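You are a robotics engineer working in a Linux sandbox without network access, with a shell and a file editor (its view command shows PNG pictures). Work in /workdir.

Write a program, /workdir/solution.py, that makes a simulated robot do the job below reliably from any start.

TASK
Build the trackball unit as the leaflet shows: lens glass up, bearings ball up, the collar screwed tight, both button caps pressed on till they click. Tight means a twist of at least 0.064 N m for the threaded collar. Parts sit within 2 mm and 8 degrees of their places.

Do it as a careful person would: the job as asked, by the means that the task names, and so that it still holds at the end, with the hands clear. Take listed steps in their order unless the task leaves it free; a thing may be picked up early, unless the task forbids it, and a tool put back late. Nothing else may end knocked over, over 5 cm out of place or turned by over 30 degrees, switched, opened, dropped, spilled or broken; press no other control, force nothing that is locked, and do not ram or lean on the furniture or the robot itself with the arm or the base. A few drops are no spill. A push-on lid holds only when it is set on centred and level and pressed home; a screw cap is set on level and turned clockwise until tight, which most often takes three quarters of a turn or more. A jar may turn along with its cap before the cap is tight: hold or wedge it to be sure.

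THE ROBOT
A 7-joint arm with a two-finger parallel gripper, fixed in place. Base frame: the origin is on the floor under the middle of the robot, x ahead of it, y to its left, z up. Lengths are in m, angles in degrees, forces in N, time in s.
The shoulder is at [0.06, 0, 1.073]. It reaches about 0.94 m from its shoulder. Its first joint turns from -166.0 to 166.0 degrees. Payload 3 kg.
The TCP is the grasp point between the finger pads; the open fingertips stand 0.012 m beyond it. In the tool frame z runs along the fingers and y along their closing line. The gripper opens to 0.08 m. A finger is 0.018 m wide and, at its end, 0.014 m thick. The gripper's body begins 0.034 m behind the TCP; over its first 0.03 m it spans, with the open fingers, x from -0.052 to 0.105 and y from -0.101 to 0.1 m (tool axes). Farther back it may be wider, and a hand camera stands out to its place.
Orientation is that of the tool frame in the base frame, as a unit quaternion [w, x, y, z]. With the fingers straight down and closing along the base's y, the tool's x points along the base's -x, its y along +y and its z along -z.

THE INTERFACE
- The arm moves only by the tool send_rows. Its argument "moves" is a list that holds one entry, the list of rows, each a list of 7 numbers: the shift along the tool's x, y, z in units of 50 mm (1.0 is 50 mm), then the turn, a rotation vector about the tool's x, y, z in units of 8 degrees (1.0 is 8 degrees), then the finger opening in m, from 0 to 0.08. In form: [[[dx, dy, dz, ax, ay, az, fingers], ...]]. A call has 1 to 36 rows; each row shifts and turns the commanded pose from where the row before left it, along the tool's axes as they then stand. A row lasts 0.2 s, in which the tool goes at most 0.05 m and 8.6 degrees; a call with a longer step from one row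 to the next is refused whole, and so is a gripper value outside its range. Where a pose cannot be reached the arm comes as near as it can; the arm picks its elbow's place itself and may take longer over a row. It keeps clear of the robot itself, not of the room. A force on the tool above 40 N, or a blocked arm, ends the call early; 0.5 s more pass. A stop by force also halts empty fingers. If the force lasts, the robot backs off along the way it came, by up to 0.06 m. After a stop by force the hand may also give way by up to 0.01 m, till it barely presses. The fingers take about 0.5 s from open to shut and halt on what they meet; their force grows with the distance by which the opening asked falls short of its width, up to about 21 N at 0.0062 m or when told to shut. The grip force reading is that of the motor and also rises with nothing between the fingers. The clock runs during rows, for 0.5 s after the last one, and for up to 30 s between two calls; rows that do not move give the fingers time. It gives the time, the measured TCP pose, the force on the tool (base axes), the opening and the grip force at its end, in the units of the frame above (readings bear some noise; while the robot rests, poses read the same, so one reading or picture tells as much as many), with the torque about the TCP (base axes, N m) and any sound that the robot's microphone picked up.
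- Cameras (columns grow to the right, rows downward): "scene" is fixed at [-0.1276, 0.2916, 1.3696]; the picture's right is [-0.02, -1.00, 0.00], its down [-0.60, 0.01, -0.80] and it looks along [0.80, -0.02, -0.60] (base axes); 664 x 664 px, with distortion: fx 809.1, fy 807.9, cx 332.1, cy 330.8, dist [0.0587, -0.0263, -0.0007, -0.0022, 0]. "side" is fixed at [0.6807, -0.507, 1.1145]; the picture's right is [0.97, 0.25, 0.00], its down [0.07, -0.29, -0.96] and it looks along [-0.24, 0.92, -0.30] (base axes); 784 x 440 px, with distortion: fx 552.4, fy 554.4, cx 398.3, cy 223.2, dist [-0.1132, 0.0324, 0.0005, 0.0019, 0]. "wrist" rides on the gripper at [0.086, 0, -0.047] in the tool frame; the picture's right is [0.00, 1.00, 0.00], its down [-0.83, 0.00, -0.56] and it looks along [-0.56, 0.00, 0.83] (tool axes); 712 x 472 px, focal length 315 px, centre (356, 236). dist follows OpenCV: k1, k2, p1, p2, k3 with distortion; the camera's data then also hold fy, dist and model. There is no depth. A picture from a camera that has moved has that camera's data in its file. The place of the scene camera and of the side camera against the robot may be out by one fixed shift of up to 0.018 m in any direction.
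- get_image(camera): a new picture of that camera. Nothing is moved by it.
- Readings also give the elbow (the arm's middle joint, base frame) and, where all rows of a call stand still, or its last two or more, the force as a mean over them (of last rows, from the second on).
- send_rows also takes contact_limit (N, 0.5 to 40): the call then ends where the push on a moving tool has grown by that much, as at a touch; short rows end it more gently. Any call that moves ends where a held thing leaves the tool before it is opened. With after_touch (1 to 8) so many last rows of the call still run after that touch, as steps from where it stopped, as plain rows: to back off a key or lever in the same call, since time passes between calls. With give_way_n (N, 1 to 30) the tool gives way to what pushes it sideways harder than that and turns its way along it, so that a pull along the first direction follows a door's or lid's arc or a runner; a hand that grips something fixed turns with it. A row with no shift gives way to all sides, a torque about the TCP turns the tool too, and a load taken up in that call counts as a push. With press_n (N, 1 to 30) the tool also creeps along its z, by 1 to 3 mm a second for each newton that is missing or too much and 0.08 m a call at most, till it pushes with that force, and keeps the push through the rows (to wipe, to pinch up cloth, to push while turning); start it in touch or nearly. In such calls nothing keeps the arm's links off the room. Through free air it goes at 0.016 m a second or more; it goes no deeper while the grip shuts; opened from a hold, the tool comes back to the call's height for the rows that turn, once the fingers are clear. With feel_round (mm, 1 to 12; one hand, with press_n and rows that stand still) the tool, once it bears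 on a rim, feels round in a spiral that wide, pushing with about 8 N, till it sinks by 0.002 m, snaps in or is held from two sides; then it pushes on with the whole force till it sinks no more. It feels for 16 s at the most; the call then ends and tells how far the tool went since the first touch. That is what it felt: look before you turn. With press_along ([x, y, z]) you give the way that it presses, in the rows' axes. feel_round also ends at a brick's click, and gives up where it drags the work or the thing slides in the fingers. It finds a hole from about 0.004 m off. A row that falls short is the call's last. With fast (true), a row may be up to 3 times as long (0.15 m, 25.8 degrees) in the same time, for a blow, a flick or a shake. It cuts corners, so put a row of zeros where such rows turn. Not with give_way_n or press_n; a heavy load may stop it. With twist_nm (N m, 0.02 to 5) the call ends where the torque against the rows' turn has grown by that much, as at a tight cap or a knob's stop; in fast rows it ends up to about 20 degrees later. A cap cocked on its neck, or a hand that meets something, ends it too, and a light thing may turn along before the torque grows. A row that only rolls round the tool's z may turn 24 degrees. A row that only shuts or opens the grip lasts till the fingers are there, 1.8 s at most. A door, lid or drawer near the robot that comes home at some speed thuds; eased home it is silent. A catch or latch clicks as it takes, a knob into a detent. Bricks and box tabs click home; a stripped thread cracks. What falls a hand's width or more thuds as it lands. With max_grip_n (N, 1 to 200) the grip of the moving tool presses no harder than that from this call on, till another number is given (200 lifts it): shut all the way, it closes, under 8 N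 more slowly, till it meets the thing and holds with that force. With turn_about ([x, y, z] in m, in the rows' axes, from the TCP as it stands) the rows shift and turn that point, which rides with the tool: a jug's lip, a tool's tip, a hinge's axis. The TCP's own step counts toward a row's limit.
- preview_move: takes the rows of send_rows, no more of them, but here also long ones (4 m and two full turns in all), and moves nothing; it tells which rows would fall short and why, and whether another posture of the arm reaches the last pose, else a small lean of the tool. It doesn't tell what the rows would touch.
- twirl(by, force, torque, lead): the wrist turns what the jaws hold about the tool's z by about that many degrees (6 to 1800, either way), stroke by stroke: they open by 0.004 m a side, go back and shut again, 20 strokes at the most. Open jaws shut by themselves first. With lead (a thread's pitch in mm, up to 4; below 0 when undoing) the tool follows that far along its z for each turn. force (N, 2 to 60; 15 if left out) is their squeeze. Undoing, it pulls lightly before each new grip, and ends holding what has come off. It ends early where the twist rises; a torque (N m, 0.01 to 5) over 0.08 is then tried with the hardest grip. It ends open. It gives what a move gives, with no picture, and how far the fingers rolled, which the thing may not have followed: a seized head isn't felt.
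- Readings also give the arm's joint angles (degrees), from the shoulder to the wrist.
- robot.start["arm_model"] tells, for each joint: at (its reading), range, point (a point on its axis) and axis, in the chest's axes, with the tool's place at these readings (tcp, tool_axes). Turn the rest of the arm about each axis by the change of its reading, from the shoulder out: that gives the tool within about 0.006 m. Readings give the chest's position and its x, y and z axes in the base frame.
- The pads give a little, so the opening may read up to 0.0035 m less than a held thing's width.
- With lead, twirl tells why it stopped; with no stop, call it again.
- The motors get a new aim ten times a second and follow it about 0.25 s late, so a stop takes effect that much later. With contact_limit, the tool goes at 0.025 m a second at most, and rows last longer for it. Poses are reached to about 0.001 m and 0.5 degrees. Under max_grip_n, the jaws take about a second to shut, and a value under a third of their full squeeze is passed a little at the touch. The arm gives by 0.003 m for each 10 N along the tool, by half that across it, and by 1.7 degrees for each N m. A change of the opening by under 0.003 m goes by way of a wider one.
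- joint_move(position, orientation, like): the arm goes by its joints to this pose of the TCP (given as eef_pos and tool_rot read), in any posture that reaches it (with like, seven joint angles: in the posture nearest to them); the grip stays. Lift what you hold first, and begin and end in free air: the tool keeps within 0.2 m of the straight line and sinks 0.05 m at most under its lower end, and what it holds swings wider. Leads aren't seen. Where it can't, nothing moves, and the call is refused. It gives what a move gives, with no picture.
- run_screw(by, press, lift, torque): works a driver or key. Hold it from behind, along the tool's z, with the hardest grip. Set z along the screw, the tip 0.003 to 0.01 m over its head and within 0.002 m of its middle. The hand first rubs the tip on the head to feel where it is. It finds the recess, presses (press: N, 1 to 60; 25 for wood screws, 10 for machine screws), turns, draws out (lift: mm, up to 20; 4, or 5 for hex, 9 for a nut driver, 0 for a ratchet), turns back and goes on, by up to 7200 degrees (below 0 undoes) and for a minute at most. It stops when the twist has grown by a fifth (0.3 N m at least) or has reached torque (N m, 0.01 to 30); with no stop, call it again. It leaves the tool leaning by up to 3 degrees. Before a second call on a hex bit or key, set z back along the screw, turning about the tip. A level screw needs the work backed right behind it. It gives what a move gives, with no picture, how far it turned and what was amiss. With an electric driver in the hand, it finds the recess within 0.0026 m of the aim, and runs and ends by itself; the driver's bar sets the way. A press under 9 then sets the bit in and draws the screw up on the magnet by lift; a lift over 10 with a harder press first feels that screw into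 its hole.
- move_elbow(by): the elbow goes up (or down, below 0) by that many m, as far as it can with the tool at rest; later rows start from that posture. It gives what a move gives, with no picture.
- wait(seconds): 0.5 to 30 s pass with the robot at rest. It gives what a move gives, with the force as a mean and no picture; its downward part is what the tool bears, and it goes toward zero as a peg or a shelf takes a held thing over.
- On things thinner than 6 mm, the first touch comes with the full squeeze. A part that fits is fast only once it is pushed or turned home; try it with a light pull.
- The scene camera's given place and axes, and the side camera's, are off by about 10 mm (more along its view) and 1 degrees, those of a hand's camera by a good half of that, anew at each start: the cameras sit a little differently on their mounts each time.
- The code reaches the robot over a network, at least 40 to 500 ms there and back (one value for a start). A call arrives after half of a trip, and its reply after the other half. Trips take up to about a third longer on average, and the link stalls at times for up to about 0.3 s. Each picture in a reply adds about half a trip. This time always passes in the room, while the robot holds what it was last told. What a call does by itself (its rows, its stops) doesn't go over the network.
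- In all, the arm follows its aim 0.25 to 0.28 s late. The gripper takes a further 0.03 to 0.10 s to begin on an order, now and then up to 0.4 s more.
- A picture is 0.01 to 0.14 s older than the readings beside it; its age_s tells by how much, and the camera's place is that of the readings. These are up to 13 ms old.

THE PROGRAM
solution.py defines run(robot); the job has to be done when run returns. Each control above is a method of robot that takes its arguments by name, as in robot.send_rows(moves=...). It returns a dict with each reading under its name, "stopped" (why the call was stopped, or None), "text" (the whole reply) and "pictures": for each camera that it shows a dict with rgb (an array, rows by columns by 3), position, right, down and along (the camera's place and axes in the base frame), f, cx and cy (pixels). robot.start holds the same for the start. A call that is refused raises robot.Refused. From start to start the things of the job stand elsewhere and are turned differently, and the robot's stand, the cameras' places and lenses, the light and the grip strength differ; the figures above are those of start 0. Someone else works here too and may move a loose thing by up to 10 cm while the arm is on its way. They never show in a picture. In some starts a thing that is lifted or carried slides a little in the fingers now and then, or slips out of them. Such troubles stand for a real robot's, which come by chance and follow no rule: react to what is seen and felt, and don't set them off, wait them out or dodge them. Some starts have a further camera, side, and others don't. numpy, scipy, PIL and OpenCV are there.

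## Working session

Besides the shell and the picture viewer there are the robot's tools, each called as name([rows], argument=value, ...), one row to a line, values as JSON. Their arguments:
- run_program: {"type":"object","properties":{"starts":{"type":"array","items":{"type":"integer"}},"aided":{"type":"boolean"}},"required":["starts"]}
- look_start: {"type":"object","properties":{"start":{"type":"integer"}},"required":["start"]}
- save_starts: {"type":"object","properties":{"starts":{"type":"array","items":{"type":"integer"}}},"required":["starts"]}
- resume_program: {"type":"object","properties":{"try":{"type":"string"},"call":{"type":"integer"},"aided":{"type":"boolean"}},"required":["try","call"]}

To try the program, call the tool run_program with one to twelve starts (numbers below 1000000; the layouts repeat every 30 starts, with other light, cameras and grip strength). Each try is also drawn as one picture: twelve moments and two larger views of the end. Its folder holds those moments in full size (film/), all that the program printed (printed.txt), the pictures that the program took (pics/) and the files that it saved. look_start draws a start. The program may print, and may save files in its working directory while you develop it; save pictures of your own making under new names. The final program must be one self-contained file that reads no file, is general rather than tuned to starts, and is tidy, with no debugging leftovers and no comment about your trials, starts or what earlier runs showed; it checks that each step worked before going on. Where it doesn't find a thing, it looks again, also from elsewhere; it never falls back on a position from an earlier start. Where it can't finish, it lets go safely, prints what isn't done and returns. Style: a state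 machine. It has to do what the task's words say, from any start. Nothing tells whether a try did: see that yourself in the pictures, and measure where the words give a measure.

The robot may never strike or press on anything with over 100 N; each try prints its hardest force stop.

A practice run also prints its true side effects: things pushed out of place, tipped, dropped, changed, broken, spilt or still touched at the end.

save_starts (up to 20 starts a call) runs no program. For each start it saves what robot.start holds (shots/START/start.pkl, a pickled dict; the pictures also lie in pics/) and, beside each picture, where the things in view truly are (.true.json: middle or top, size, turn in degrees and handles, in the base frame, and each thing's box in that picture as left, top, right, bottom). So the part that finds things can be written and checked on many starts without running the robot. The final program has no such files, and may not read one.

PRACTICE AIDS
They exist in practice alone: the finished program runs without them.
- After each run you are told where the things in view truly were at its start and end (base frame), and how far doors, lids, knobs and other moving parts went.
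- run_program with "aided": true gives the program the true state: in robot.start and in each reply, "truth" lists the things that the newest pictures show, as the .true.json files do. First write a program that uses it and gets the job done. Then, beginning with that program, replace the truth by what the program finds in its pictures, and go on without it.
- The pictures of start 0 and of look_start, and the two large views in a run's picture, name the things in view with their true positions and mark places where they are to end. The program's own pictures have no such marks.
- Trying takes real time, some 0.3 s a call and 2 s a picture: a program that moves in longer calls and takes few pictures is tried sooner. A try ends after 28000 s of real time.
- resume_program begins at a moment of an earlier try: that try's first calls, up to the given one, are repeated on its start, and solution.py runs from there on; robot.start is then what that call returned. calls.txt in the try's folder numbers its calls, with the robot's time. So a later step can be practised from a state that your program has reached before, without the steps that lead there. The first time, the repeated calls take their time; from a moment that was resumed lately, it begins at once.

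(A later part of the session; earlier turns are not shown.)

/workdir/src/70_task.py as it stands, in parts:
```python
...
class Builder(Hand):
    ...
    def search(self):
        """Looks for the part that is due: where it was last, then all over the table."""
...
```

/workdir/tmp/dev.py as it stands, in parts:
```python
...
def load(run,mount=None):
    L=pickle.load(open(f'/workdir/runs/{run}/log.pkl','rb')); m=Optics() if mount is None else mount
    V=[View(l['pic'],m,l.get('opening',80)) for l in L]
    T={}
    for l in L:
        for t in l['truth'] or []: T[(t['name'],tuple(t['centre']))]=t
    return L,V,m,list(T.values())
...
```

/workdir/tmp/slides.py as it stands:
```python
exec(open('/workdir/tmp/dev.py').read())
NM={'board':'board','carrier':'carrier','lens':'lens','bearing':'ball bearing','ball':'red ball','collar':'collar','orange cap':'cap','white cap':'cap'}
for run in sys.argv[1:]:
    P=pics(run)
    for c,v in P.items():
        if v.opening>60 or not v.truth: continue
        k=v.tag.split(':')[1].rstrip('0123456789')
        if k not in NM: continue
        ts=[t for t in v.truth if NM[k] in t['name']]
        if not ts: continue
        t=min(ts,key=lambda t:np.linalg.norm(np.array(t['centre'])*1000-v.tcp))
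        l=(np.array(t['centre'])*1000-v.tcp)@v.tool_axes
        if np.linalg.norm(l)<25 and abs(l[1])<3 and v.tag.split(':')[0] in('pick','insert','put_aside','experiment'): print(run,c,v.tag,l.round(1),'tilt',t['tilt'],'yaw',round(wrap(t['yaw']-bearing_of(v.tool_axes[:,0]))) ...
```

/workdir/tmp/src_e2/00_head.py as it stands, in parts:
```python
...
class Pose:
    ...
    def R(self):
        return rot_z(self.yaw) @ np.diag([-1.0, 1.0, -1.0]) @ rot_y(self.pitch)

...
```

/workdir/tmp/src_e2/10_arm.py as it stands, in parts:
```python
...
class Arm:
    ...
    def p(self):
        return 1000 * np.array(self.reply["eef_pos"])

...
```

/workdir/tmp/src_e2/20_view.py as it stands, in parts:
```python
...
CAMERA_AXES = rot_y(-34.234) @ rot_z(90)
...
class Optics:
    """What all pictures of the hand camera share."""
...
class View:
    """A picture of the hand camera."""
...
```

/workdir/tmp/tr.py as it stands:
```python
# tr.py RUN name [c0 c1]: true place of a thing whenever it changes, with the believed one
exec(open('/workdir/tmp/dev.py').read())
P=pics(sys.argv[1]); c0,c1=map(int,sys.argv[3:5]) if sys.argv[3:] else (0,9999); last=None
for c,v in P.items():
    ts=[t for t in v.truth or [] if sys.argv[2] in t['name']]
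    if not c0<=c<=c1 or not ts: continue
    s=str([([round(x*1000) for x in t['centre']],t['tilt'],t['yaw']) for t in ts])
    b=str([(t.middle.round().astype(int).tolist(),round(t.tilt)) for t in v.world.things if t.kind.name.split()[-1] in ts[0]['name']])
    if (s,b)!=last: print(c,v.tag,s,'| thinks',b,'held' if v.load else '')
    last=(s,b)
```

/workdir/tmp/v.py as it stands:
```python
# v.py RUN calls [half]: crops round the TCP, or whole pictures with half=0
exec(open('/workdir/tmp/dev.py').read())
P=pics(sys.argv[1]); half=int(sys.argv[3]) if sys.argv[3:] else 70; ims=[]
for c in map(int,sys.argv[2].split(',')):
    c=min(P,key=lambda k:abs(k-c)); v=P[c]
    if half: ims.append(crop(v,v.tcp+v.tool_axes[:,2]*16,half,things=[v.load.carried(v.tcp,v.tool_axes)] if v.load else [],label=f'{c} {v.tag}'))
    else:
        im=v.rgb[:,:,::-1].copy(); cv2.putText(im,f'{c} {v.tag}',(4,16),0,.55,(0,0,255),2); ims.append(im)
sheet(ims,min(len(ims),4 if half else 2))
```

```bash
cd /workdir && sed -n '1,200p' runs/023_start77/calls.log | awk '$1>=66 && $1<=117' | cut -c1-170; grep -h "insert:carrier1 peck\|insert:carrier1  check_load\|pick:carrier1  take" runs/023_start{76,78,79,80,81,82,83,84,85,86,87}/dev.log | cut -c1-120
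```

```text
66 pick:carrier1 1 {} 142.3 [463.6, 367.3, 841.6] [0.3, -0.8, 0.4] [-0.02, -0.01, -0.01] 0.0533 0.1 []
67 pick:carrier1 17 {} 146.3 [473.9, 346.5, 809.4] [0.7, -0.5, -0.4] [0.0, -0.01, 0.03] 0.0562 0.1 ['mean force: [0.38, 0.23, -0.2]']
68 pick:carrier1 9 {'contact_limit': 6} 148.8 [473.8, 346.7, 775.4] [-0.5, 0.0, -0.3] [-0.04, -0.05, 0.01] 0.0562 0.0 ['mean force: [0.02, -0.03, 0.27]']
70 pick:carrier1 1 {} 150.2 [474.0, 346.6, 770.2] [0.2, 0.0, 0.4] [0.0, 0.06, 0.0] 0.0562 0.1 []
71 pick:carrier1 6 {'contact_limit': 4} 152.0 [473.9, 346.4, 756.8] [-0.5, 0.1, 0.6] [-0.01, -0.01, 0.03] 0.0562 0.2 []
72 pick:carrier1 1 {} 153.1 [473.9, 346.4, 756.8] [0.7, 0.7, -0.2] [0.02, 0.01, 0.02] 0.044 20.2 ['mean force: [0.09, -0.12, -0.15]']
73 insert:carrier1 30 {} 160.0 [620.2, 404.2, 814.5] [0.0, 0.0, -0.4] [0.02, 0.01, -0.04] 0.044 19.9 ['mean force: [-0.12, 0.11, -0.19]']
74 insert:carrier1 6 {'contact_limit': 6} 161.9 [619.9, 404.1, 797.3] [-0.2, 0.0, 0.3] [-0.01, 0.0, 0.01] 0.044 20.1 ['mean force: [0.06, 0.19, -0.18]']
76 insert:carrier1 3 {} 163.7 [622.5, 404.7, 793.1] [-0.5, 0.8, -0.4] [0.02, 0.01, -0.01] 0.044 20.2 ['mean force: [0.03, 0.1, -0.08]']
77 insert:carrier1 4 {} 165.2 [622.5, 404.6, 791.5] [-1.8, -1.1, 3.3] [-0.05, 0.04, 0.01] 0.044 20.0 ['mean force: [-1.35, -0.6, 3.19]']
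78 insert:carrier1 4 {} 166.6 [622.6, 404.8, 791.0] [-2.1, -2.4, 5.8] [-0.13, -0.01, -0.08] 0.044 19.5 ['mean force: [-2.77, -1.4, 6.08]']
79 insert:carrier1 1 {} 167.5 [622.5, 404.7, 793.6] [-0.1, -0.6, -0.5] [0.02, 0.01, 0.03] 0.044 19.6 []
80 insert:carrier1 3 {} 168.8 [622.5, 404.9, 792.6] [-0.6, 0.6, 0.7] [-0.03, 0.01, -0.01] 0.044 20.2 ['mean force: [-0.02, -0.01, -0.27]']
81 insert:carrier1 4 {} 170.3 [622.5, 404.8, 790.7] [-2.1, -1.0, 2.5] [-0.06, 0.0, -0.05] 0.044 19.9 ['mean force: [-1.7, -1.08, 3.35]']
82 insert:carrier1 4 {} 171.7 [622.3, 404.8, 790.4] [-3.5, -2.2, 4.9] [-0.13, 0.0, -0.01] 0.044 20.1 ['mean force: [-2.74, -1.91, 5.55]']
83 insert:carrier1 1 {} 172.6 [622.1, 404.8, 792.0] [-0.5, 1.0, -0.4] [0.03, -0.01, -0.01] 0.044 19.8 []
84 insert:carrier1 3 {} 173.9 [622.2, 404.8, 792.2] [-0.2, -0.1, -1.0] [-0.01, 0.0, -0.02] 0.044 20.2 ['mean force: [0.02, -0.27, -0.18]']
85 insert:carrier1 4 {} 175.3 [622.2, 404.9, 790.5] [-1.1, 0.5, 2.3] [-0.02, 0.0, -0.01] 0.044 19.8 ['mean force: [-1.24, -0.93, 2.85]']
86 insert:carrier1 4 {} 176.8 [622.0, 404.9, 790.2] [-3.4, -1.2, 6.4] [-0.12, 0.02, -0.06] 0.044 20.6 ['mean force: [-2.63, -1.69, 5.58]']
87 insert:carrier1 1 {} 177.6 [621.7, 404.8, 792.8] [-0.3, 0.1, -0.2] [-0.04, 0.03, 0.01] 0.044 20.1 []
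88 insert:carrier1 3 {} 178.9 [622.4, 405.0, 793.0] [0.2, -0.6, -1.4] [-0.01, -0.03, 0.0] 0.044 20.1 ['mean force: [0.4, -0.37, -0.39]']
89 insert:carrier1 4 {} 180.3 [622.5, 405.1, 791.0] [-1.6, -0.6, 2.5] [-0.07, 0.01, -0.01] 0.044 19.4 ['mean force: [-1.26, -1.48, 2.35]']
90 insert:carrier1 4 {} 181.8 [622.4, 405.0, 790.7] [-2.5, -2.0, 5.4] [-0.13, 0.01, -0.04] 0.044 20.3 ['mean force: [-2.11, -1.68, 5.46]']
91 insert:carrier1 1 {} 182.7 [622.5, 406.0, 793.5] [-0.1, 0.5, -0.3] [0.02, -0.03, 0.02] 0.044 19.5 []
92 insert:carrier1 3 {} 183.9 [622.6, 405.9, 793.6] [-0.5, 0.4, 0.3] [0.0, 0.0, -0.02] 0.044 20.3 ['mean force: [0.11, 0.11, -0.28]']
93 insert:carrier1 4 {} 185.4 [623.3, 406.1, 791.3] [-0.5, -0.2, 4.1] [-0.06, -0.01, -0.03] 0.044 20.2 ['mean force: [-0.63, -0.68, 3.84]']
94 insert:carrier1 4 {} 186.9 [623.5, 406.2, 791.3] [-1.1, -0.3, 5.6] [-0.11, 0.0, -0.01] 0.044 19.9 ['mean force: [-1.32, 0.14, 6.93]']
95 insert:carrier1 1 {} 187.9 [622.7, 405.1, 793.7] [0.3, -0.3, 0.1] [0.0, 0.04, 0.05] 0.044 20.4 []
96 insert:carrier1 3 {} 189.1 [623.0, 405.1, 792.9] [0.6, -0.7, 0.4] [0.04, -0.02, -0.01] 0.044 19.7 ['mean force: [-0.16, -0.46, -0.18]']
97 insert:carrier1 4 {} 190.6 [623.4, 405.5, 791.4] [-0.2, -0.9, 3.7] [-0.07, -0.02, -0.04] 0.044 20.0 ['mean force: [-0.93, -0.64, 3.11]']
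98 insert:carrier1 4 {} 192.1 [623.8, 405.9, 791.2] [0.4, -0.7, 5.9] [-0.16, -0.03, -0.02] 0.044 20.5 ['mean force: [0.18, -0.47, 6.15]']
99 insert:carrier1 1 {} 192.9 [622.8, 405.5, 793.2] [-0.3, -0.6, 0.0] [0.0, 0.03, 0.0] 0.044 19.9 []
100 insert:carrier1 3 {} 194.2 [622.7, 405.5, 795.3] [0.1, 0.1, 0.1] [0.01, 0.01, 0.01] 0.044 20.4 ['mean force: [0.45, 0.28, -0.06]']
102 insert:carrier1 3 {} 196.2 [622.0, 405.3, 793.1] [-0.5, 0.6, 0.1] [-0.01, -0.03, -0.03] 0.044 20.4 ['mean force: [0.09, 0.01, -0.23]']
103 insert:carrier1 4 {} 197.6 [622.4, 405.3, 791.4] [-0.9, -0.5, 3.3] [-0.03, 0.01, 0.01] 0.044 20.6 ['mean force: [-0.66, -0.57, 3.35]']
104 insert:carrier1 4 {} 199.1 [622.4, 405.3, 791.3] [-1.0, -0.3, 6.5] [-0.05, -0.01, -0.01] 0.044 19.7 ['mean force: [-1.11, 0.44, 6.76]']
105 insert:carrier1 1 {} 200.1 [622.0, 404.2, 793.6] [-0.8, 0.1, 0.0] [-0.01, -0.03, -0.04] 0.044 19.7 []
106 insert:carrier1 3 {} 201.4 [622.1, 404.2, 793.3] [-0.5, -0.7, 0.4] [-0.01, 0.01, 0.04] 0.044 19.7 ['mean force: [-0.32, -0.08, -0.37]']
107 insert:carrier1 4 {} 202.9 [620.9, 404.4, 790.4] [0.0, -2.1, 1.1] [-0.02, 0.05, -0.01] 0.044 20.0 ['mean force: [-0.19, -1.12, 1.17]']
108 insert:carrier1 4 {} 204.3 [622.1, 404.9, 790.3] [-2.2, -1.6, 3.2] [-0.05, 0.05, -0.01] 0.044 19.6 ['mean force: [-1.69, -1.82, 3.23]']
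109 insert:carrier1 4 {} 205.8 [621.9, 404.9, 790.0] [-2.5, -2.0, 5.2] [-0.11, 0.06, -0.01] 0.044 19.9 ['mean force: [-2.3, -1.97, 5.16]']
110 insert:carrier1 1 {} 206.6 [622.5, 404.5, 792.3] [0.2, -0.6, -0.7] [-0.01, 0.05, 0.01] 0.044 19.8 []
111 insert:carrier1 3 {} 207.9 [621.0, 403.8, 793.3] [-0.6, 0.1, -0.1] [0.0, 0.02, -0.03] 0.044 20.1 ['mean force: [0.12, 0.15, -0.48]']
112 insert:carrier1 4 {} 209.4 [621.3, 404.5, 789.6] [-3.2, 0.0, 1.4] [0.01, 0.09, -0.04] 0.044 19.4 ['mean force: [-2.86, 0.16, 1.68]']
113 insert:carrier1 4 {} 210.9 [621.2, 404.3, 787.2] [-2.7, 0.2, 0.4] [0.02, 0.05, 0.0] 0.044 19.9 ['mean force: [-2.4, 0.26, 0.98]']
114 insert:carrier1 4 {} 212.3 [621.1, 404.1, 786.0] [-2.8, 0.6, 0.5] [-0.01, 0.04, -0.01] 0.044 19.9 ['mean force: [-2.65, 1.08, 0.67]']
115 insert:carrier1 4 {} 213.8 [621.2, 404.2, 783.9] [-3.0, 0.8, 0.8] [0.01, 0.04, -0.04] 0.044 20.2 ['mean force: [-2.53, 0.94, 0.6]']
116 insert:carrier1 3 {'contact_limit': 4} 214.9 [621.1, 404.1, 783.4] [-1.3, 0.3, 0.1] [0.01, 0.01, -0.01] 0.044 20.3 ["stopped in row 3: the force on the tool changed b
117 insert:carrier1 1 {} 215.8 [622.0, 403.7, 792.1] [-0.6, 0.5, -0.3] [0.01, -0.02, -0.02] 0.044 20.3 []
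61 pick:carrier1  take [-10.07, -0.0, 13.72] [36.78, 0.03] 114.02 s 0.85 w 44.00
78 pick:carrier1  take [0.31, -0.03, 15.48] [-0.15, 0.21] 14.97 s 0.93 w 43.70
81 insert:carrier1  check_load [0.38, 0.04, 15.43] [-0.39, 0.21] 15.00 s 0.78 w 43.70
90 insert:carrier1 peck True [0.18, -0.07, 9.46] [0.04, -0.99, -1.3]
60 pick:carrier1  take [-8.51, 0.01, 13.82] [36.8, -0.07] 50.80 s 0.85 w 43.90
78 pick:carrier1  take [1.03, 0.01, 15.46] [-0.05, -0.1] -30.01 s 0.89 w 43.50
81 insert:carrier1  check_load [0.93, 0.06, 15.54] [-0.24, -0.1] -30.02 s 0.80 w 43.50
91 insert:carrier1 peck True [0.35, 0.28, 9.48] [0.51, -1.26, -0.1]
63 pick:carrier1  take [0.24, 0.01, 15.81] [0.1, -0.06] 119.85 s 0.95 w 43.70
66 insert:carrier1  check_load [0.47, -0.01, 15.7] [-0.03, -0.06] 119.86 s 0.79 w 43.70
72 insert:carrier1 peck True [-0.14, 0.08, 9.49] [0.63, 0.34, -2.2]
63 pick:carrier1  take [0.11, 0.0, 16.35] [0.11, -0.01] 60.23 s 0.89 w 43.70
66 insert:carrier1  check_load [-0.21, 0.03, 16.38] [-0.0, -0.01] 60.29 s 0.82 w 43.70
77 insert:carrier1 peck True [-0.36, -0.14, 9.33] [0.33, -0.15, -0.1]
61 pick:carrier1  take [-1.14, 0.01, 15.2] [0.35, -0.09] 179.72 s 0.95 w 44.00
64 insert:carrier1  check_load [-1.08, 0.07, 15.56] [0.21, -0.09] 179.67 s 0.78 w 44.00
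72 insert:carrier1 peck True [0.04, -0.02, 9.76] [0.78, 0.36, -2.0]
62 pick:carrier1  take [1.07, -0.03, 15.67] [-0.14, 0.22] 74.86 s 0.87 w 43.70
65 insert:carrier1  check_load [1.25, -0.02, 15.75] [-0.49, 0.22] 74.69 s 0.83 w 43.70
72 insert:carrier1 peck True [0.5, 0.2, 9.58] [-0.18, -0.56, -3.2]
69 pick:carrier1  take [-0.04, -0.0, 16.2] [0.16, 0.03] -30.12 s 0.84 w 43.70
72 insert:carrier1  check_load [-0.04, 0.07, 16.0] [-0.07, 0.03] -30.11 s 0.78 w 43.70
78 insert:carrier1 peck False [-1.7, 0.06, 0.0] [1.23, 0.7, -4.78]
85 insert:carrier1 peck True [0.25, -0.06, 9.6] [2.24, 3.64, 0.5]
82 pick:carrier1  take [-7.38, 0.02, 14.55] [28.7, -0.19] -174.93 s 0.76 w 44.00
100 pick:carrier1  take [0.34, 0.01, 16.0] [0.2, -0.11] 104.92 s 0.91 w 43.90
103 insert:carrier1  check_load [0.62, 0.01, 15.76] [0.13, -0.11] 104.89 s 0.80 w 43.90
109 insert:carrier1 peck True [0.2, 0.13, 9.26] [1.73, 0.51, -3.0]
60 pick:carrier1  take [1.09, -0.03, 16.04] [-0.03, 0.23] -89.58 s 0.93 w 43.70
63 insert:carrier1  check_load [1.16, 0.01, 16.15] [-0.04, 0.23] -89.54 s 0.83 w 43.70
70 insert:carrier1 peck True [-0.08, -0.22, 9.5] [0.15, -0.79, -0.2]
62 pick:carrier1  take [-0.21, 0.03, 16.62] [-0.11, -0.23] -0.08 s 0.90 w 43.80
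65 insert:carrier1  check_load [-0.16, 0.29, 16.37] [-0.09, -0.23] -0.07 s 0.86 w 43.80
73 insert:carrier1 peck True [0.1, 0.17, 9.45] [-0.74, 0.17, 0.5]
64 pick:carrier1  take [3.43, -0.04, 15.24] [-10.01, 0.29] 169.73 s 0.91 w 43.90
81 pick:carrier1  take [-0.14, 0.0, 16.0] [0.0, 0.0] -90.10 s 0.86 w 43.90
84 insert:carrier1  check_load [0.5, 0.06, 15.97] [-0.04, -0.0] -90.01 s 0.83 w 44.00
93 insert:carrier1 peck True [-0.22, -0.67, 9.57] [0.47, -0.26, -0.0]
```

```bash
cd /workdir && cat > tmp/t20.py <<'E'
exec(open('/workdir/tmp/dev.py').read())
import re
for d in sorted(glob.glob(f'/workdir/runs/{sys.argv[1]}*')):
    if not glob.glob(d+'/log.pkl'): continue
    L=pickle.load(open(d+'/log.pkl','rb'))['pics']
    C={int(l.split()[0]):np.array(eval(re.search(r'\[[^\]]*\]',l).group(0))) for l in open(d+'/calls.log')}
    E=[]
    for l in L[:40]:
        v=View(dict(l['pic'],rgb=np.zeros((2,2,3),np.uint8)),Optics(),80)
        if l['call']-1 in C: E.append((v.tcp-C[l['call']-1])@v.tool_axes)
    print(d[14:],np.mean(E,0),np.std(E,0),l['pic']['f'],l['pic']['cx'],l['pic']['cy'],[k for k in l['pic']])
E
python3 tmp/t20.py 02; sed -n 1,30p runs/023_start77/pics/$(ls runs/023_start77/pics | grep json | head -1)
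```

```text
020_start62 [-0.03 -0.02  0.02] [0.16 0.12 0.16] 315.4 356.0 236.0 ['position', 'right', 'down', 'along', 'f', 'cx', 'cy', 'age_s']
020_start65 [-0.04  0.01  0.04] [0.2  0.21 0.18] 315.4 356.0 236.0 ['position', 'right', 'down', 'along', 'f', 'cx', 'cy', 'age_s']
020_start71 [-0.04  0.02 -0.  ] [0.16 0.16 0.14] 315.4 356.0 236.0 ['position', 'right', 'down', 'along', 'f', 'cx', 'cy', 'age_s']
021_start61 [-0.04 -0.08 -0.01] [0.16 0.16 0.23] 315.4 356.0 236.0 ['position', 'right', 'down', 'along', 'f', 'cx', 'cy', 'age_s']
021_start63 [-0.02 -0.02 -0.01] [0.18 0.18 0.21] 315.4 356.0 236.0 ['position', 'right', 'down', 'along', 'f', 'cx', 'cy', 'age_s']
021_start64 [ 0.01 -0.07 -0.05] [0.17 0.16 0.18] 315.4 356.0 236.0 ['position', 'right', 'down', 'along', 'f', 'cx', 'cy', 'age_s']
021_start66 [-0.01 -0.08 -0.04] [0.14 0.15 0.13] 315.4 356.0 236.0 ['position', 'right', 'down', 'along', 'f', 'cx', 'cy', 'age_s']
021_start67 [-0.04  0.01  0.04] [0.2  0.15 0.12] 315.4 356.0 236.0 ['position', 'right', 'down', 'along', 'f', 'cx', 'cy', 'age_s']
021_start68 [-0.04 -0.09  0.02] [0.13 0.15 0.18] 315.4 356.0 236.0 ['position', 'right', 'down', 'along', 'f', 'cx', 'cy', 'age_s']
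021_start69 [ 0.02  0.02 -0.05] [0.18 0.19 0.16] 315.4 356.0 236.0 ['position', 'right', 'down', 'along', 'f', 'cx', 'cy', 'age_s']
021_start70 [-0.03 -0.07  0.03] [0.21 0.21 0.19] 315.4 356.0 236.0 ['position', 'right', 'down', 'along', 'f', 'cx', 'cy', 'age_s']
021_start72 [-0.07  0.02 -0.02] [0.14 0.18 0.13] 315.4 356.0 236.0 ['position', 'right', 'down', 'along', 'f', 'cx', 'cy', 'age_s']
021_start73 [-0.01 -0.11 -0.07] [0.17 0.16 0.16] 315.4 356.0 236.0 ['position', 'right', 'down', 'along', 'f', 'cx', 'cy', 'age_s']
021_start74 [-0.04 -0.09 -0.04] [0.16 0.15 0.2 ] 315.4 356.0 236.0 ['position', 'right', 'down', 'along', 'f', 'cx', 'cy', 'age_s']
021_start75 [-0.05  0.02  0.  ] [0.17 0.17 0.15] 315.4 356.0 236.0 ['position', 'right', 'down', 'along', 'f', 'cx', 'cy', 'age_s']
023_start76 [-0.08 -0.04  0.01] [0.16 0.17 0.18] 315.4 356.0 236.0 ['position', 'right', 'down', 'along', 'f', 'cx', 'cy', 'age_s']
023_start77 [-1.58  0.03  2.39] [0.17 0.17 0.2 ] 315.4 356.0 236.0 ['position', 'right', 'down', 'along', 'f', 'cx', 'cy', 'age_s']
023_start78 [-0.02 -0.02 -0.03] [0.16 0.17 0.17] 315.4 356.0 236.0 ['position', 'right', 'down', 'along', 'f', 'cx', 'cy', 'age_s']
023_start79 [-0.01  0.09  0.06] [0.15 0.19 0.15] 315.4 356.0 236.0 ['position', 'right', 'down', 'along', 'f', 'cx', 'cy', 'age_s']
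023_start80 [0.   0.04 0.03] [0.2  0.18 0.15] 315.4 356.0 236.0 ['position', 'right', 'down', 'along', 'f', 'cx', 'cy', 'age_s']
023_start81 [-0.05 -0.02 -0.05] [0.17 0.13 0.18] 315.4 356.0 236.0 ['position', 'right', 'down', 'along', 'f', 'cx', 'cy', 'age_s']
023_start82 [-0.02 -0.14 -0.01] [0.15 0.15 0.14] 315.4 356.0 236.0 ['position', 'right', 'down', 'along', 'f', 'cx', 'cy', 'age_s']
023_start83 [-0.03 -0.01 -0.02] [0.18 0.14 0.16] 315.4 356.0 236.0 ['position', 'right', 'down', 'along', 'f', 'cx', 'cy', 'age_s']
023_start84 [-0.01 -0.05  0.04] [0.16 0.17 0.23] 315.4 356.0 236.0 ['position', 'right', 'down', 'along', 'f', 'cx', 'cy', 'age_s']
023_start85 [-0.05  0.01 -0.  ] [0.15 0.15 0.14] 315.4 356.0 236.0 ['position', 'right', 'down', 'along', 'f', 'cx', 'cy', 'age_s']
023_start86 [-0.05 -0.02 -0.09] [0.16 0.2  0.19] 315.4 356.0 236.0 ['position', 'right', 'down', 'along', 'f', 'cx', 'cy', 'age_s']
023_start87 [-0.03  0.02  0.  ] [0.16 0.19 0.17] 315.4 356.0 236.0 ['position', 'right', 'down', 'along', 'f', 'cx', 'cy', 'age_s']
{"position": [-0.2184, 0.6659, 1.0999], "right": [-0.4086, -0.9127, 0.0], "down": [-0.286, 0.128, -0.9496], "along": [0.8668, -0.388, -0.3133], "f": 740.2, "cx": 332.1, "cy": 330.8, "fy": 739.0, "dist": [0.0587, -0.0263, -0.0007, -0.0022, 0], "model": "radial", "age_s": 0.093}
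```

save_starts(starts=[77,107,137,200,201,202,203,204,205,206,207,208,209,210,211,212,213,214,215,216])

```text
shots/77: start.pkl, pics/000_scene.true.json, pics/000_wrist.true.json, pics/000_side.true.json
shots/107: start.pkl, pics/000_scene.true.json, pics/000_wrist.true.json, pics/000_side.true.json
shots/137: start.pkl, pics/000_scene.true.json, pics/000_wrist.true.json, pics/000_side.true.json
shots/200: start.pkl, pics/000_scene.true.json, pics/000_wrist.true.json, pics/000_side.true.json
shots/201: start.pkl, pics/000_scene.true.json, pics/000_wrist.true.json, pics/000_side.true.json
shots/202: start.pkl, pics/000_scene.true.json, pics/000_wrist.true.json, pics/000_side.true.json
shots/203: start.pkl, pics/000_scene.true.json, pics/000_wrist.true.json, pics/000_side.true.json
shots/204: start.pkl, pics/000_scene.true.json, pics/000_wrist.true.json, pics/000_side.true.json
shots/205: start.pkl, pics/000_scene.true.json, pics/000_wrist.true.json, pics/000_side.true.json
shots/206: start.pkl, pics/000_scene.true.json, pics/000_wrist.true.json, pics/000_side.true.json
shots/207: start.pkl, pics/000_scene.true.json, pics/000_wrist.true.json, pics/000_side.true.json
shots/208: start.pkl, pics/000_scene.true.json, pics/000_wrist.true.json, pics/000_side.true.json
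shots/209: start.pkl, pics/000_scene.true.json, pics/000_wrist.true.json, pics/000_side.true.json
shots/210: start.pkl, pics/000_scene.true.json, pics/000_wrist.true.json, pics/000_side.true.json
shots/211: start.pkl, pics/000_scene.true.json, pics/000_wrist.true.json, pics/000_side.true.json
shots/212: start.pkl, pics/000_scene.true.json, pics/000_wrist.true.json, pics/000_side.true.json
shots/213: start.pkl, pics/000_scene.true.json, pics/000_wrist.true.json, pics/000_side.true.json
shots/214: start.pkl, pics/000_scene.true.json, pics/000_wrist.true.json, pics/000_side.true.json
shots/215: start.pkl, pics/000_scene.true.json, pics/000_wrist.true.json, pics/000_side.true.json
shots/216: start.pkl, pics/000_scene.true.json, pics/000_wrist.true.json, pics/000_side.true.json
```

```bash
cd /workdir && cat > tmp/t21.py <<'E'
exec(open('/workdir/tmp/dev.py').read())
for f in sorted(glob.glob('/workdir/shots/*/start.pkl'),key=lambda f:int(''.join(c for c in f.split('/')[-2] if c.isdigit()))):
    s=pickle.load(open(f,'rb')); w,x,y,z=s['tool_rot']; R=Rotation.from_quat([x,y,z,w]).as_matrix(); p=s['pictures']['wrist']
    A=np.array([p['right'],p['down'],p['along']]).T
    print(f.split('/')[-2],(np.array(p['position'])-s['eef_pos'])@R*1000,Rotation.from_matrix(CAMERA_AXES.T@R.T@A).as_rotvec(degrees=True),p['f'],p['cx'],p['cy'],p['rgb'].shape,'dist' in p,end=' | ' if 0 else '\n')
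E
python3 tmp/t21.py | awk '{k=$0; sub(/^[0-9a-z]+ /,"",k); print}' | cut -c1-110 | tail -52; grep -n "get_image" runs/023_start77/calls.txt | head -2
```

```text
0 [ 85.4  -0.1 -47.4] [-0.04  0.02 -0.  ] 315.4 356.0 236.0 (472, 712, 3) False
1 [ 86.1   0.1 -47.1] [ 0.1  -0.01 -0.05] 315.4 356.0 236.0 (472, 712, 3) False
2 [ 85.7   0.1 -47.2] [ 0.01  0.03 -0.05] 315.4 356.0 236.0 (472, 712, 3) False
3 [ 85.8  -0.1 -47.2] [0.09 0.07 0.01] 315.4 356.0 236.0 (472, 712, 3) False
4 [ 85.9   0.  -47.2] [ 0.11 -0.01  0.02] 315.4 356.0 236.0 (472, 712, 3) False
5 [ 83.6   0.  -43.7] [ 0.01  0.04 -0.02] 315.4 356.0 236.0 (472, 712, 3) False
6 [ 85.8  -0.2 -47.3] [ 0.16 -0.    0.01] 315.4 356.0 236.0 (472, 712, 3) False
7 [ 86.    0.1 -47.3] [0.01 0.04 0.08] 315.4 356.0 236.0 (472, 712, 3) False
8 [ 85.7   0.2 -47.1] [-0.    0.04 -0.11] 315.4 356.0 236.0 (472, 712, 3) False
9 [ 85.9  -0.1 -47.2] [ 0.08 -0.1   0.01] 315.4 356.0 236.0 (472, 712, 3) False
10 [ 85.9   0.  -47.5] [-0.01 -0.03  0.01] 315.4 356.0 236.0 (472, 712, 3) False
11 [ 85.7  -0.2 -47.2] [ 0.09 -0.07 -0.05] 315.4 356.0 236.0 (472, 712, 3) False
12 [ 85.8   0.1 -47.5] [-0.04 -0.01 -0.01] 315.4 356.0 236.0 (472, 712, 3) False
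13 [ 85.9  -0.3 -47.3] [ 0.07 -0.    0.07] 315.4 356.0 236.0 (472, 712, 3) False
14 [ 85.8  -0.1 -47.4] [-0.04  0.05  0.01] 315.4 356.0 236.0 (472, 712, 3) False
15 [ 85.8  -0.1 -47.2] [0.05 0.06 0.  ] 315.4 356.0 236.0 (472, 712, 3) False
16 [ 85.7   0.  -47.3] [0.07 0.02 0.04] 315.4 356.0 236.0 (472, 712, 3) False
17 [ 85.7   0.  -47.3] [-0.06 -0.06 -0.07] 315.4 356.0 236.0 (472, 712, 3) False
18 [ 85.6   0.4 -47.4] [-0.01 -0.07  0.02] 315.4 356.0 236.0 (472, 712, 3) False
19 [ 85.9   0.  -47.5] [ 0.05 -0.04  0.04] 315.4 356.0 236.0 (472, 712, 3) False
20 [ 85.6   0.3 -47.2] [ 0.01 -0.02 -0.03] 315.4 356.0 236.0 (472, 712, 3) False
21 [ 85.8   0.1 -47.2] [-0.03  0.03 -0.01] 315.4 356.0 236.0 (472, 712, 3) False
22 [ 85.7  -0.1 -47.1] [ 0.01 -0.01  0.07] 315.4 356.0 236.0 (472, 712, 3) False
23 [ 85.7  -0.1 -47.6] [-0.   -0.    0.07] 315.4 356.0 236.0 (472, 712, 3) False
24 [ 85.9  -0.1 -47.2] [ 0.01 -0.06 -0.01] 315.4 356.0 236.0 (472, 712, 3) False
25 [ 85.8   0.  -47.1] [ 0.05  0.02 -0.03] 315.4 356.0 236.0 (472, 712, 3) False
26 [ 85.8   0.1 -47.1] [ 0.01 -0.06  0.1 ] 315.4 356.0 236.0 (472, 712, 3) False
27 [ 85.8  -0.1 -47.2] [ 0.08 -0.02  0.07] 315.4 356.0 236.0 (472, 712, 3) False
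28 [ 85.7   0.  -47.4] [0.02 0.04 0.  ] 315.4 356.0 236.0 (472, 712, 3) False
29 [ 85.6   0.2 -47.1] [-0.03 -0.1  -0.02] 315.4 356.0 236.0 (472, 712, 3) False
77 [ 84.2   0.4 -44.8] [ 0.08 -0.01  0.01] 315.4 356.0 236.0 (472, 712, 3) False
107 [ 86.2  -0.5 -47.6] [ 0.09 -0.03 -0.01] 315.4 356.0 236.0 (472, 712, 3) False
137 [ 85.8   0.  -47.1] [0.04 0.06 0.  ] 315.4 356.0 236.0 (472, 712, 3) False
200 [ 86.1   0.5 -47.4] [ 0.04 -0.03 -0.09] 315.4 356.0 236.0 (472, 712, 3) False
201 [ 85.9  -0.4 -47.3] [ 0.13 -0.02  0.08] 315.4 356.0 236.0 (472, 712, 3) False
202 [ 85.8   0.1 -47.1] [0.02 0.09 0.01] 315.4 356.0 236.0 (472, 712, 3) False
203 [ 85.8  -0.1 -47.1] [0.07 0.14 0.  ] 315.4 356.0 236.0 (472, 712, 3) False
204 [ 85.7   0.2 -47.1] [-0.12 -0.08 -0.01] 315.4 356.0 236.0 (472, 712, 3) False
205 [ 85.8   0.2 -47.1] [ 0.12 -0.1   0.05] 315.4 356.0 236.0 (472, 712, 3) False
206 [ 85.8   0.  -47.3] [ 0.02 -0.07  0.07] 315.4 356.0 236.0 (472, 712, 3) False
207 [ 85.6   0.  -47.2] [ 0.11 -0.03 -0.1 ] 315.4 356.0 236.0 (472, 712, 3) False
208 [ 86.    0.1 -47.1] [0.05 0.01 0.01] 315.4 356.0 236.0 (472, 712, 3) False
209 [ 83.9   0.  -44.4] [0.09 0.05 0.01] 315.4 356.0 236.0 (472, 712, 3) False
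210 [ 85.7  -0.2 -46.9] [ 0.12 -0.02  0.03] 315.4 356.0 236.0 (472, 712, 3) False
211 [ 86.    0.4 -47. ] [ 0.02 -0.02  0.01] 315.4 356.0 236.0 (472, 712, 3) False
212 [ 85.5   0.1 -46.9] [0.03 0.04 0.01] 315.4 356.0 236.0 (472, 712, 3) False
213 [ 85.8  -0.1 -47.5] [-0.   -0.06  0.01] 315.4 356.0 236.0 (472, 712, 3) False
214 [ 85.7  -0.1 -47.2] [ 0.04 -0.01  0.04] 315.4 356.0 236.0 (472, 712, 3) False
215 [ 85.5   0.1 -47.5] [0.03 0.   0.05] 315.4 356.0 236.0 (472, 712, 3) False
216 [ 85.8   0.1 -47.2] [ 0.03 -0.08 -0.06] 315.4 356.0 236.0 (472, 712, 3) False
3:3 4.1 s get_image
5:5 6.8 s get_image
```

```bash
cd /workdir && grep -v -E "   down|refit" runs/023_start85/dev.log | awk '$1>=100' | sed 's/np.float64//g; s/; the commanded.*//' | cut -c1-140 | head -120
```

```text
102 insert:lens2 peck True [0.3, 0.49, 5.0] [-0.22, 0.06, 0.05]
102 release:lens2 >> t=223.5 real=287 cpu=32
105 release:lens2 foot [0.0, -0.0, 0.0] 0.06 0.80
105 release:lens2 seen [0.11, -0.08, -0.03] 0.71 0.05 0.95
105 next_step:lens2 >> t=226.5 real=292 cpu=33
105 find_part:bearing3 >> t=226.5 real=292 cpu=33
109 find_part:bearing3 target [((0.8667906193945923), (0.0))]
109 pick:bearing3 >> t=235.1 real=299 cpu=34
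116 pick:bearing3  take [-1.28, -0.03, 17.55] [-0.08, 0.22] 36.03 s 0.89 w 8.90
116 insert:bearing3 >> t=250.4 real=310 cpu=35
119 insert:bearing3  load 0.55 0.90 [-0.56, 0.02, 6.48] 0.68
119 insert:bearing3  check_load [-2.21, -0.01, 23.81] [-0.63, 0.22] 36.07 s 0.90 w 8.90
124 insert:bearing3 peck True [0.65, 0.3, 3.73] [-0.2, -0.13, 0.1]
124 release:bearing3 >> t=264.9 real=326 cpu=35
127 release:bearing3 foot [-0.19, -0.56, 0.0] -0.00 0.87
127 release:bearing3 seen [-0.22, 0.03, 9.03] 0.38 -0.01 0.28
127 examine_foot:bearing3 >> t=267.9 real=330 cpu=36
133 examine_foot:bearing3 foot [-0.06, 0.32, 0.0] -0.06 0.88
133 examine_foot:bearing3 seen [-0.19, 0.07, -1.0] 0.07 -0.02 0.32
133 search:bearing3 >> t=283.5 real=343 cpu=37
196 find_part:bearing3 >> t=471.0 real=490 cpu=52
200 find_part:bearing3 target [((0.9374815467508739), (0.0))]
200 pick:bearing3 >> t=482.9 real=500 cpu=53
207 pick:bearing3  take [-3.2, 0.02, 16.83] [0.19, -0.18] 38.01 s 0.95 w 9.00
207 insert:bearing3 >> t=498.2 real=511 cpu=54
210 insert:bearing3  load 0.48 0.64 [-0.83, 0.0, -0.37] 17.22
210 insert:bearing3  check_load [-4.11, 0.02, 16.34] [17.27, -0.17] 39.37 s 0.64 w 9.00
210 insert:bearing3 TROUBLE the bearing is askew in the fingers
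210 recover:bearing3 >> t=504.6 real=520 cpu=54
211 put_aside:bearing3 >> t=506.4 real=523 cpu=54
213 put_aside:bearing3  load 0.49 0.85 [2.36, 0.0, -1.19] 12.80
213 put_aside:bearing3  check_load [-1.79, 0.03, 15.1] [4.78, -0.17] 38.13 s 0.85 w 9.00
217 examine_foot:bearing3 >> t=522.3 real=541 cpu=54
223 examine_foot:bearing3 foot [0.03, 0.13, 0.0] 0.00 0.81
223 examine_foot:bearing3 seen [-0.27, 0.03, 6.4] 0.38 -0.01 0.25
223 search:bearing3 >> t=535.2 real=552 cpu=56
286 find_part:bearing3 >> t=706.4 real=694 cpu=70
292 find_part:bearing3 target [((0.9646735164996562), (0.0))]
292 pick:bearing3 >> t=727.1 real=708 cpu=71
300 pick:bearing3  take [-2.23, 0.02, 18.03] [0.29, -0.14] 40.88 s 0.93 w 8.50
300 insert:bearing3 >> t=746.5 real=723 cpu=71
302 insert:bearing3 TROUBLE stopped in row 4: the force on the tool changed by as much as was asked
302 recover:bearing3 >> t=752.2 real=730 cpu=71
303 put_aside:bearing3 >> t=753.2 real=732 cpu=71
305 put_aside:bearing3  load 0.77 0.80 [-1.32, -0.0, 1.21] 0.76
305 put_aside:bearing3  check_load [-2.35, 0.02, 18.03] [0.36, -0.14] 40.88 s 0.77 w 8.60
309 examine_foot:bearing3 >> t=769.4 real=746 cpu=72
315 examine_foot:bearing3 foot [-0.03, -0.04, 0.0] 0.00 0.85
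315 examine_foot:bearing3 seen [-0.18, 0.05, 6.02] 0.33 -0.02 0.26
315 search:bearing3 >> t=782.5 real=759 cpu=73
360 find_part:bearing3 >> t=876.5 real=840 cpu=84
364 find_part:bearing3 target [((0.8973469707385493), (0.0))]
364 pick:bearing3 >> t=886.8 real=847 cpu=85
371 pick:bearing3  take [-1.61, 0.02, 17.45] [-0.07, -0.15] 40.66 s 0.94 w 9.00
371 insert:bearing3 >> t=900.1 real=856 cpu=85
373 insert:bearing3 TROUBLE stopped in row 4: the force on the tool changed by as much as was asked
373 recover:bearing3 >> t=905.8 real=862 cpu=85
374 put_aside:bearing3 >> t=906.8 real=864 cpu=85
376 put_aside:bearing3  load 0.86 0.96 [-0.5, -0.0, 0.43] 0.10
376 put_aside:bearing3  check_load [-1.87, 0.02, 17.4] [0.06, -0.15] 40.66 s 0.86 w 9.00
380 examine_foot:bearing3 >> t=923.2 real=882 cpu=86
386 examine_foot:bearing3 foot [-0.0, 0.1, 0.0] -0.03 0.82
386 place_foot:bearing3 >> t=936.2 real=893 cpu=87
386 find_part:bearing3 >> t=936.2 real=893 cpu=87
391 find_part:bearing3 target [((0.8503592259676724), (0.0))]
391 pick:bearing3 >> t=950.9 real=902 cpu=88
399 pick:bearing3  take [-2.03, 0.05, 17.35] [-0.24, -0.33] 40.27 s 0.92 w 9.30
399 insert:bearing3 >> t=970.8 real=915 cpu=88
402 insert:bearing3  load 0.52 0.74 [-1.93, 0.0, 0.38] 17.39
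402 insert:bearing3  check_load [-4.33, 0.05, 17.48] [17.15, -0.32] 41.58 s 0.74 w 9.30
402 insert:bearing3 TROUBLE the bearing is askew in the fingers
402 recover:bearing3 >> t=976.6 real=923 cpu=89
403 put_aside:bearing3 >> t=978.5 real=926 cpu=89
405 put_aside:bearing3  load 0.51 0.98 [1.67, 0.0, -0.25] 16.81
405 put_aside:bearing3  check_load [-2.52, 0.05, 17.28] [0.82, -0.32] 40.29 s 0.98 w 9.30
409 examine_foot:bearing3 >> t=994.6 real=945 cpu=89
415 examine_foot:bearing3 foot [0.03, -0.1, 0.0] 0.02 0.90
415 place_foot:bearing3 >> t=1007.6 real=956 cpu=91
415 find_part:bearing3 >> t=1007.6 real=956 cpu=91
420 find_part:bearing3 target [((0.9468055476810309), (0.0))]
420 pick:bearing3 >> t=1022.5 real=967 cpu=92
428 pick:bearing3  take [-2.15, 0.0, 17.63] [0.25, -0.03] 38.40 s 0.93 w 9.30
428 insert:bearing3 >> t=1042.6 real=980 cpu=93
430 insert:bearing3 TROUBLE stopped in row 5: the force on the tool changed by as much as was asked
430 recover:bearing3 >> t=1048.4 real=986 cpu=93
431 put_aside:bearing3 >> t=1049.4 real=988 cpu=93
433 put_aside:bearing3  load 0.42 0.99 [-0.41, -0.0, -0.85] 5.59
433 put_aside:bearing3  check_load [-2.73, 0.0, 16.73] [5.9, -0.03] 38.56 s 0.99 w 9.30
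437 examine_foot:bearing3 >> t=1065.6 real=1003 cpu=93
443 examine_foot:bearing3 foot [-0.02, -0.12, 0.0] -0.06 0.89
443 place_foot:bearing3 >> t=1078.9 real=1012 cpu=95
443 find_part:bearing3 >> t=1078.9 real=1012 cpu=95
448 find_part:bearing3 target [((0.9656485967304282), (0.0))]
448 pick:bearing3 >> t=1093.7 real=1020 cpu=96
456 pick:bearing3  take [-2.21, 0.02, 18.54] [-0.07, -0.15] 39.30 s 0.93 w 8.70
456 insert:bearing3 >> t=1113.5 real=1029 cpu=96
458 insert:bearing3 TROUBLE stopped in row 5: the force on the tool changed by as much as was asked
458 recover:bearing3 >> t=1119.3 real=1035 cpu=96
459 put_aside:bearing3 >> t=1120.3 real=1038 cpu=96
461 put_aside:bearing3  load 0.73 0.83 [-0.1, 0.0, -0.03] 0.79
461 put_aside:bearing3  check_load [-2.33, 0.02, 18.54] [0.01, -0.15] 39.30 s 0.73 w 8.70
465 examine_foot:bearing3 >> t=1136.8 real=1058 cpu=97
471 examine_foot:bearing3 foot [0.14, 0.1, 0.0] 0.07 0.83
471 place_foot:bearing3 >> t=1149.8 real=1070 cpu=98
471 find_part:bearing3 >> t=1149.8 real=1070 cpu=98
476 find_part:bearing3 target [((0.9446740211887201), (0.0))]
476 pick:bearing3 >> t=1164.5 real=1080 cpu=99
484 pick:bearing3  take [-2.23, 0.07, 17.13] [0.3, -0.5] 39.46 s 0.92 w 9.10
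484 insert:bearing3 >> t=1183.9 real=1095 cpu=99
486 insert:bearing3 TROUBLE stopped in row 4: the force on the tool changed by as much as was asked
486 recover:bearing3 >> t=1189.6 real=1102 cpu=99
487 put_aside:bearing3 >> t=1190.6 real=1104 cpu=99
489 put_aside:bearing3  load 0.84 0.96 [-1.22, -0.01, 0.98] 0.87
489 put_aside:bearing3  check_load [-2.57, 0.07, 17.01] [0.4, -0.5] 39.46 s 0.84 w 9.40
493 examine_foot:bearing3 >> t=1206.8 real=1119 cpu=100
499 examine_foot:bearing3 foot [-0.17, -0.03, 0.0] -0.01 0.89
499 place_foot:bearing3 >> t=1219.8 real=1128 cpu=101
499 find_part:bearing3 >> t=1219.8 real=1128 cpu=101
504 find_part:bearing3 target [((0.9591520761896262), (0.0))]
504 pick:bearing3 >> t=1234.6 real=1137 cpu=102
```

```bash
cd /workdir && python3 tmp/slides.py 023_start85 2>&1 | sed -n 4,40p
```

```text
023_start85 87 insert:lens2 [-0.2 -0.1 11.2] tilt 0 yaw -48 w 11.2
023_start85 119 insert:bearing3 [-0.7 -0.2  8.7] tilt 0 yaw 121 w 8.9
023_start85 210 insert:bearing3 [-2.6  0.2  8.7] tilt 1 yaw 142 w 9.0
023_start85 213 put_aside:bearing3 [-3.   0.3  8.5] tilt 17 yaw 140 w 9.0
023_start85 305 put_aside:bearing3 [-1.6 -0.1  9.7] tilt 1 yaw -39 w 8.6
023_start85 376 put_aside:bearing3 [-1.6 -0.5  9. ] tilt 1 yaw 136 w 9.0
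023_start85 402 insert:bearing3 [-1.9  0.1  9.3] tilt 0 yaw -52 w 9.3
023_start85 405 put_aside:bearing3 [-2.  -0.3  9.3] tilt 18 yaw -53 w 9.3
023_start85 433 put_aside:bearing3 [-1.4 -0.2  9.3] tilt 4 yaw 122 w 9.3
023_start85 461 put_aside:bearing3 [-2.1 -0.3 10. ] tilt 1 yaw -62 w 8.7
023_start85 489 put_aside:bearing3 [-1.4 -0.   8.5] tilt 2 yaw 125 w 9.4
```

```bash
cd /workdir && python3 tmp/v.py 023_start85 119,127,129,131,210,213,402,433 60; python3 tmp/tr.py 023_start85 bearing 119 135 | cut -c1-200
```

```text
119 insert:bearing3 [([559, 382, 773], 0, -50.0), ([468, 263, 748], 0, -179.0), ([570, 391, 794], 0, 161.0), ([314, 632, 748], 0, -45.0)] | thinks [([468, 263, 748], 0), ([314, 632, 748], 0), ([560, 3
127 release:bearing3 [([559, 382, 772], 0, -50.0), ([468, 263, 748], 0, -179.0), ([566, 389, 784], 47, 159.0), ([314, 632, 748], 0, -45.0)] | thinks [([468, 263, 748], 0), ([314, 632, 748], 0), ([560,
129 examine_foot:bearing3 [([559, 382, 772], 0, -50.0), ([468, 263, 748], 0, -179.0), ([566, 389, 784], 47, 159.0), ([314, 632, 748], 0, -45.0)] | thinks [([468, 263, 748], 0), ([314, 632, 748], 0), (
```

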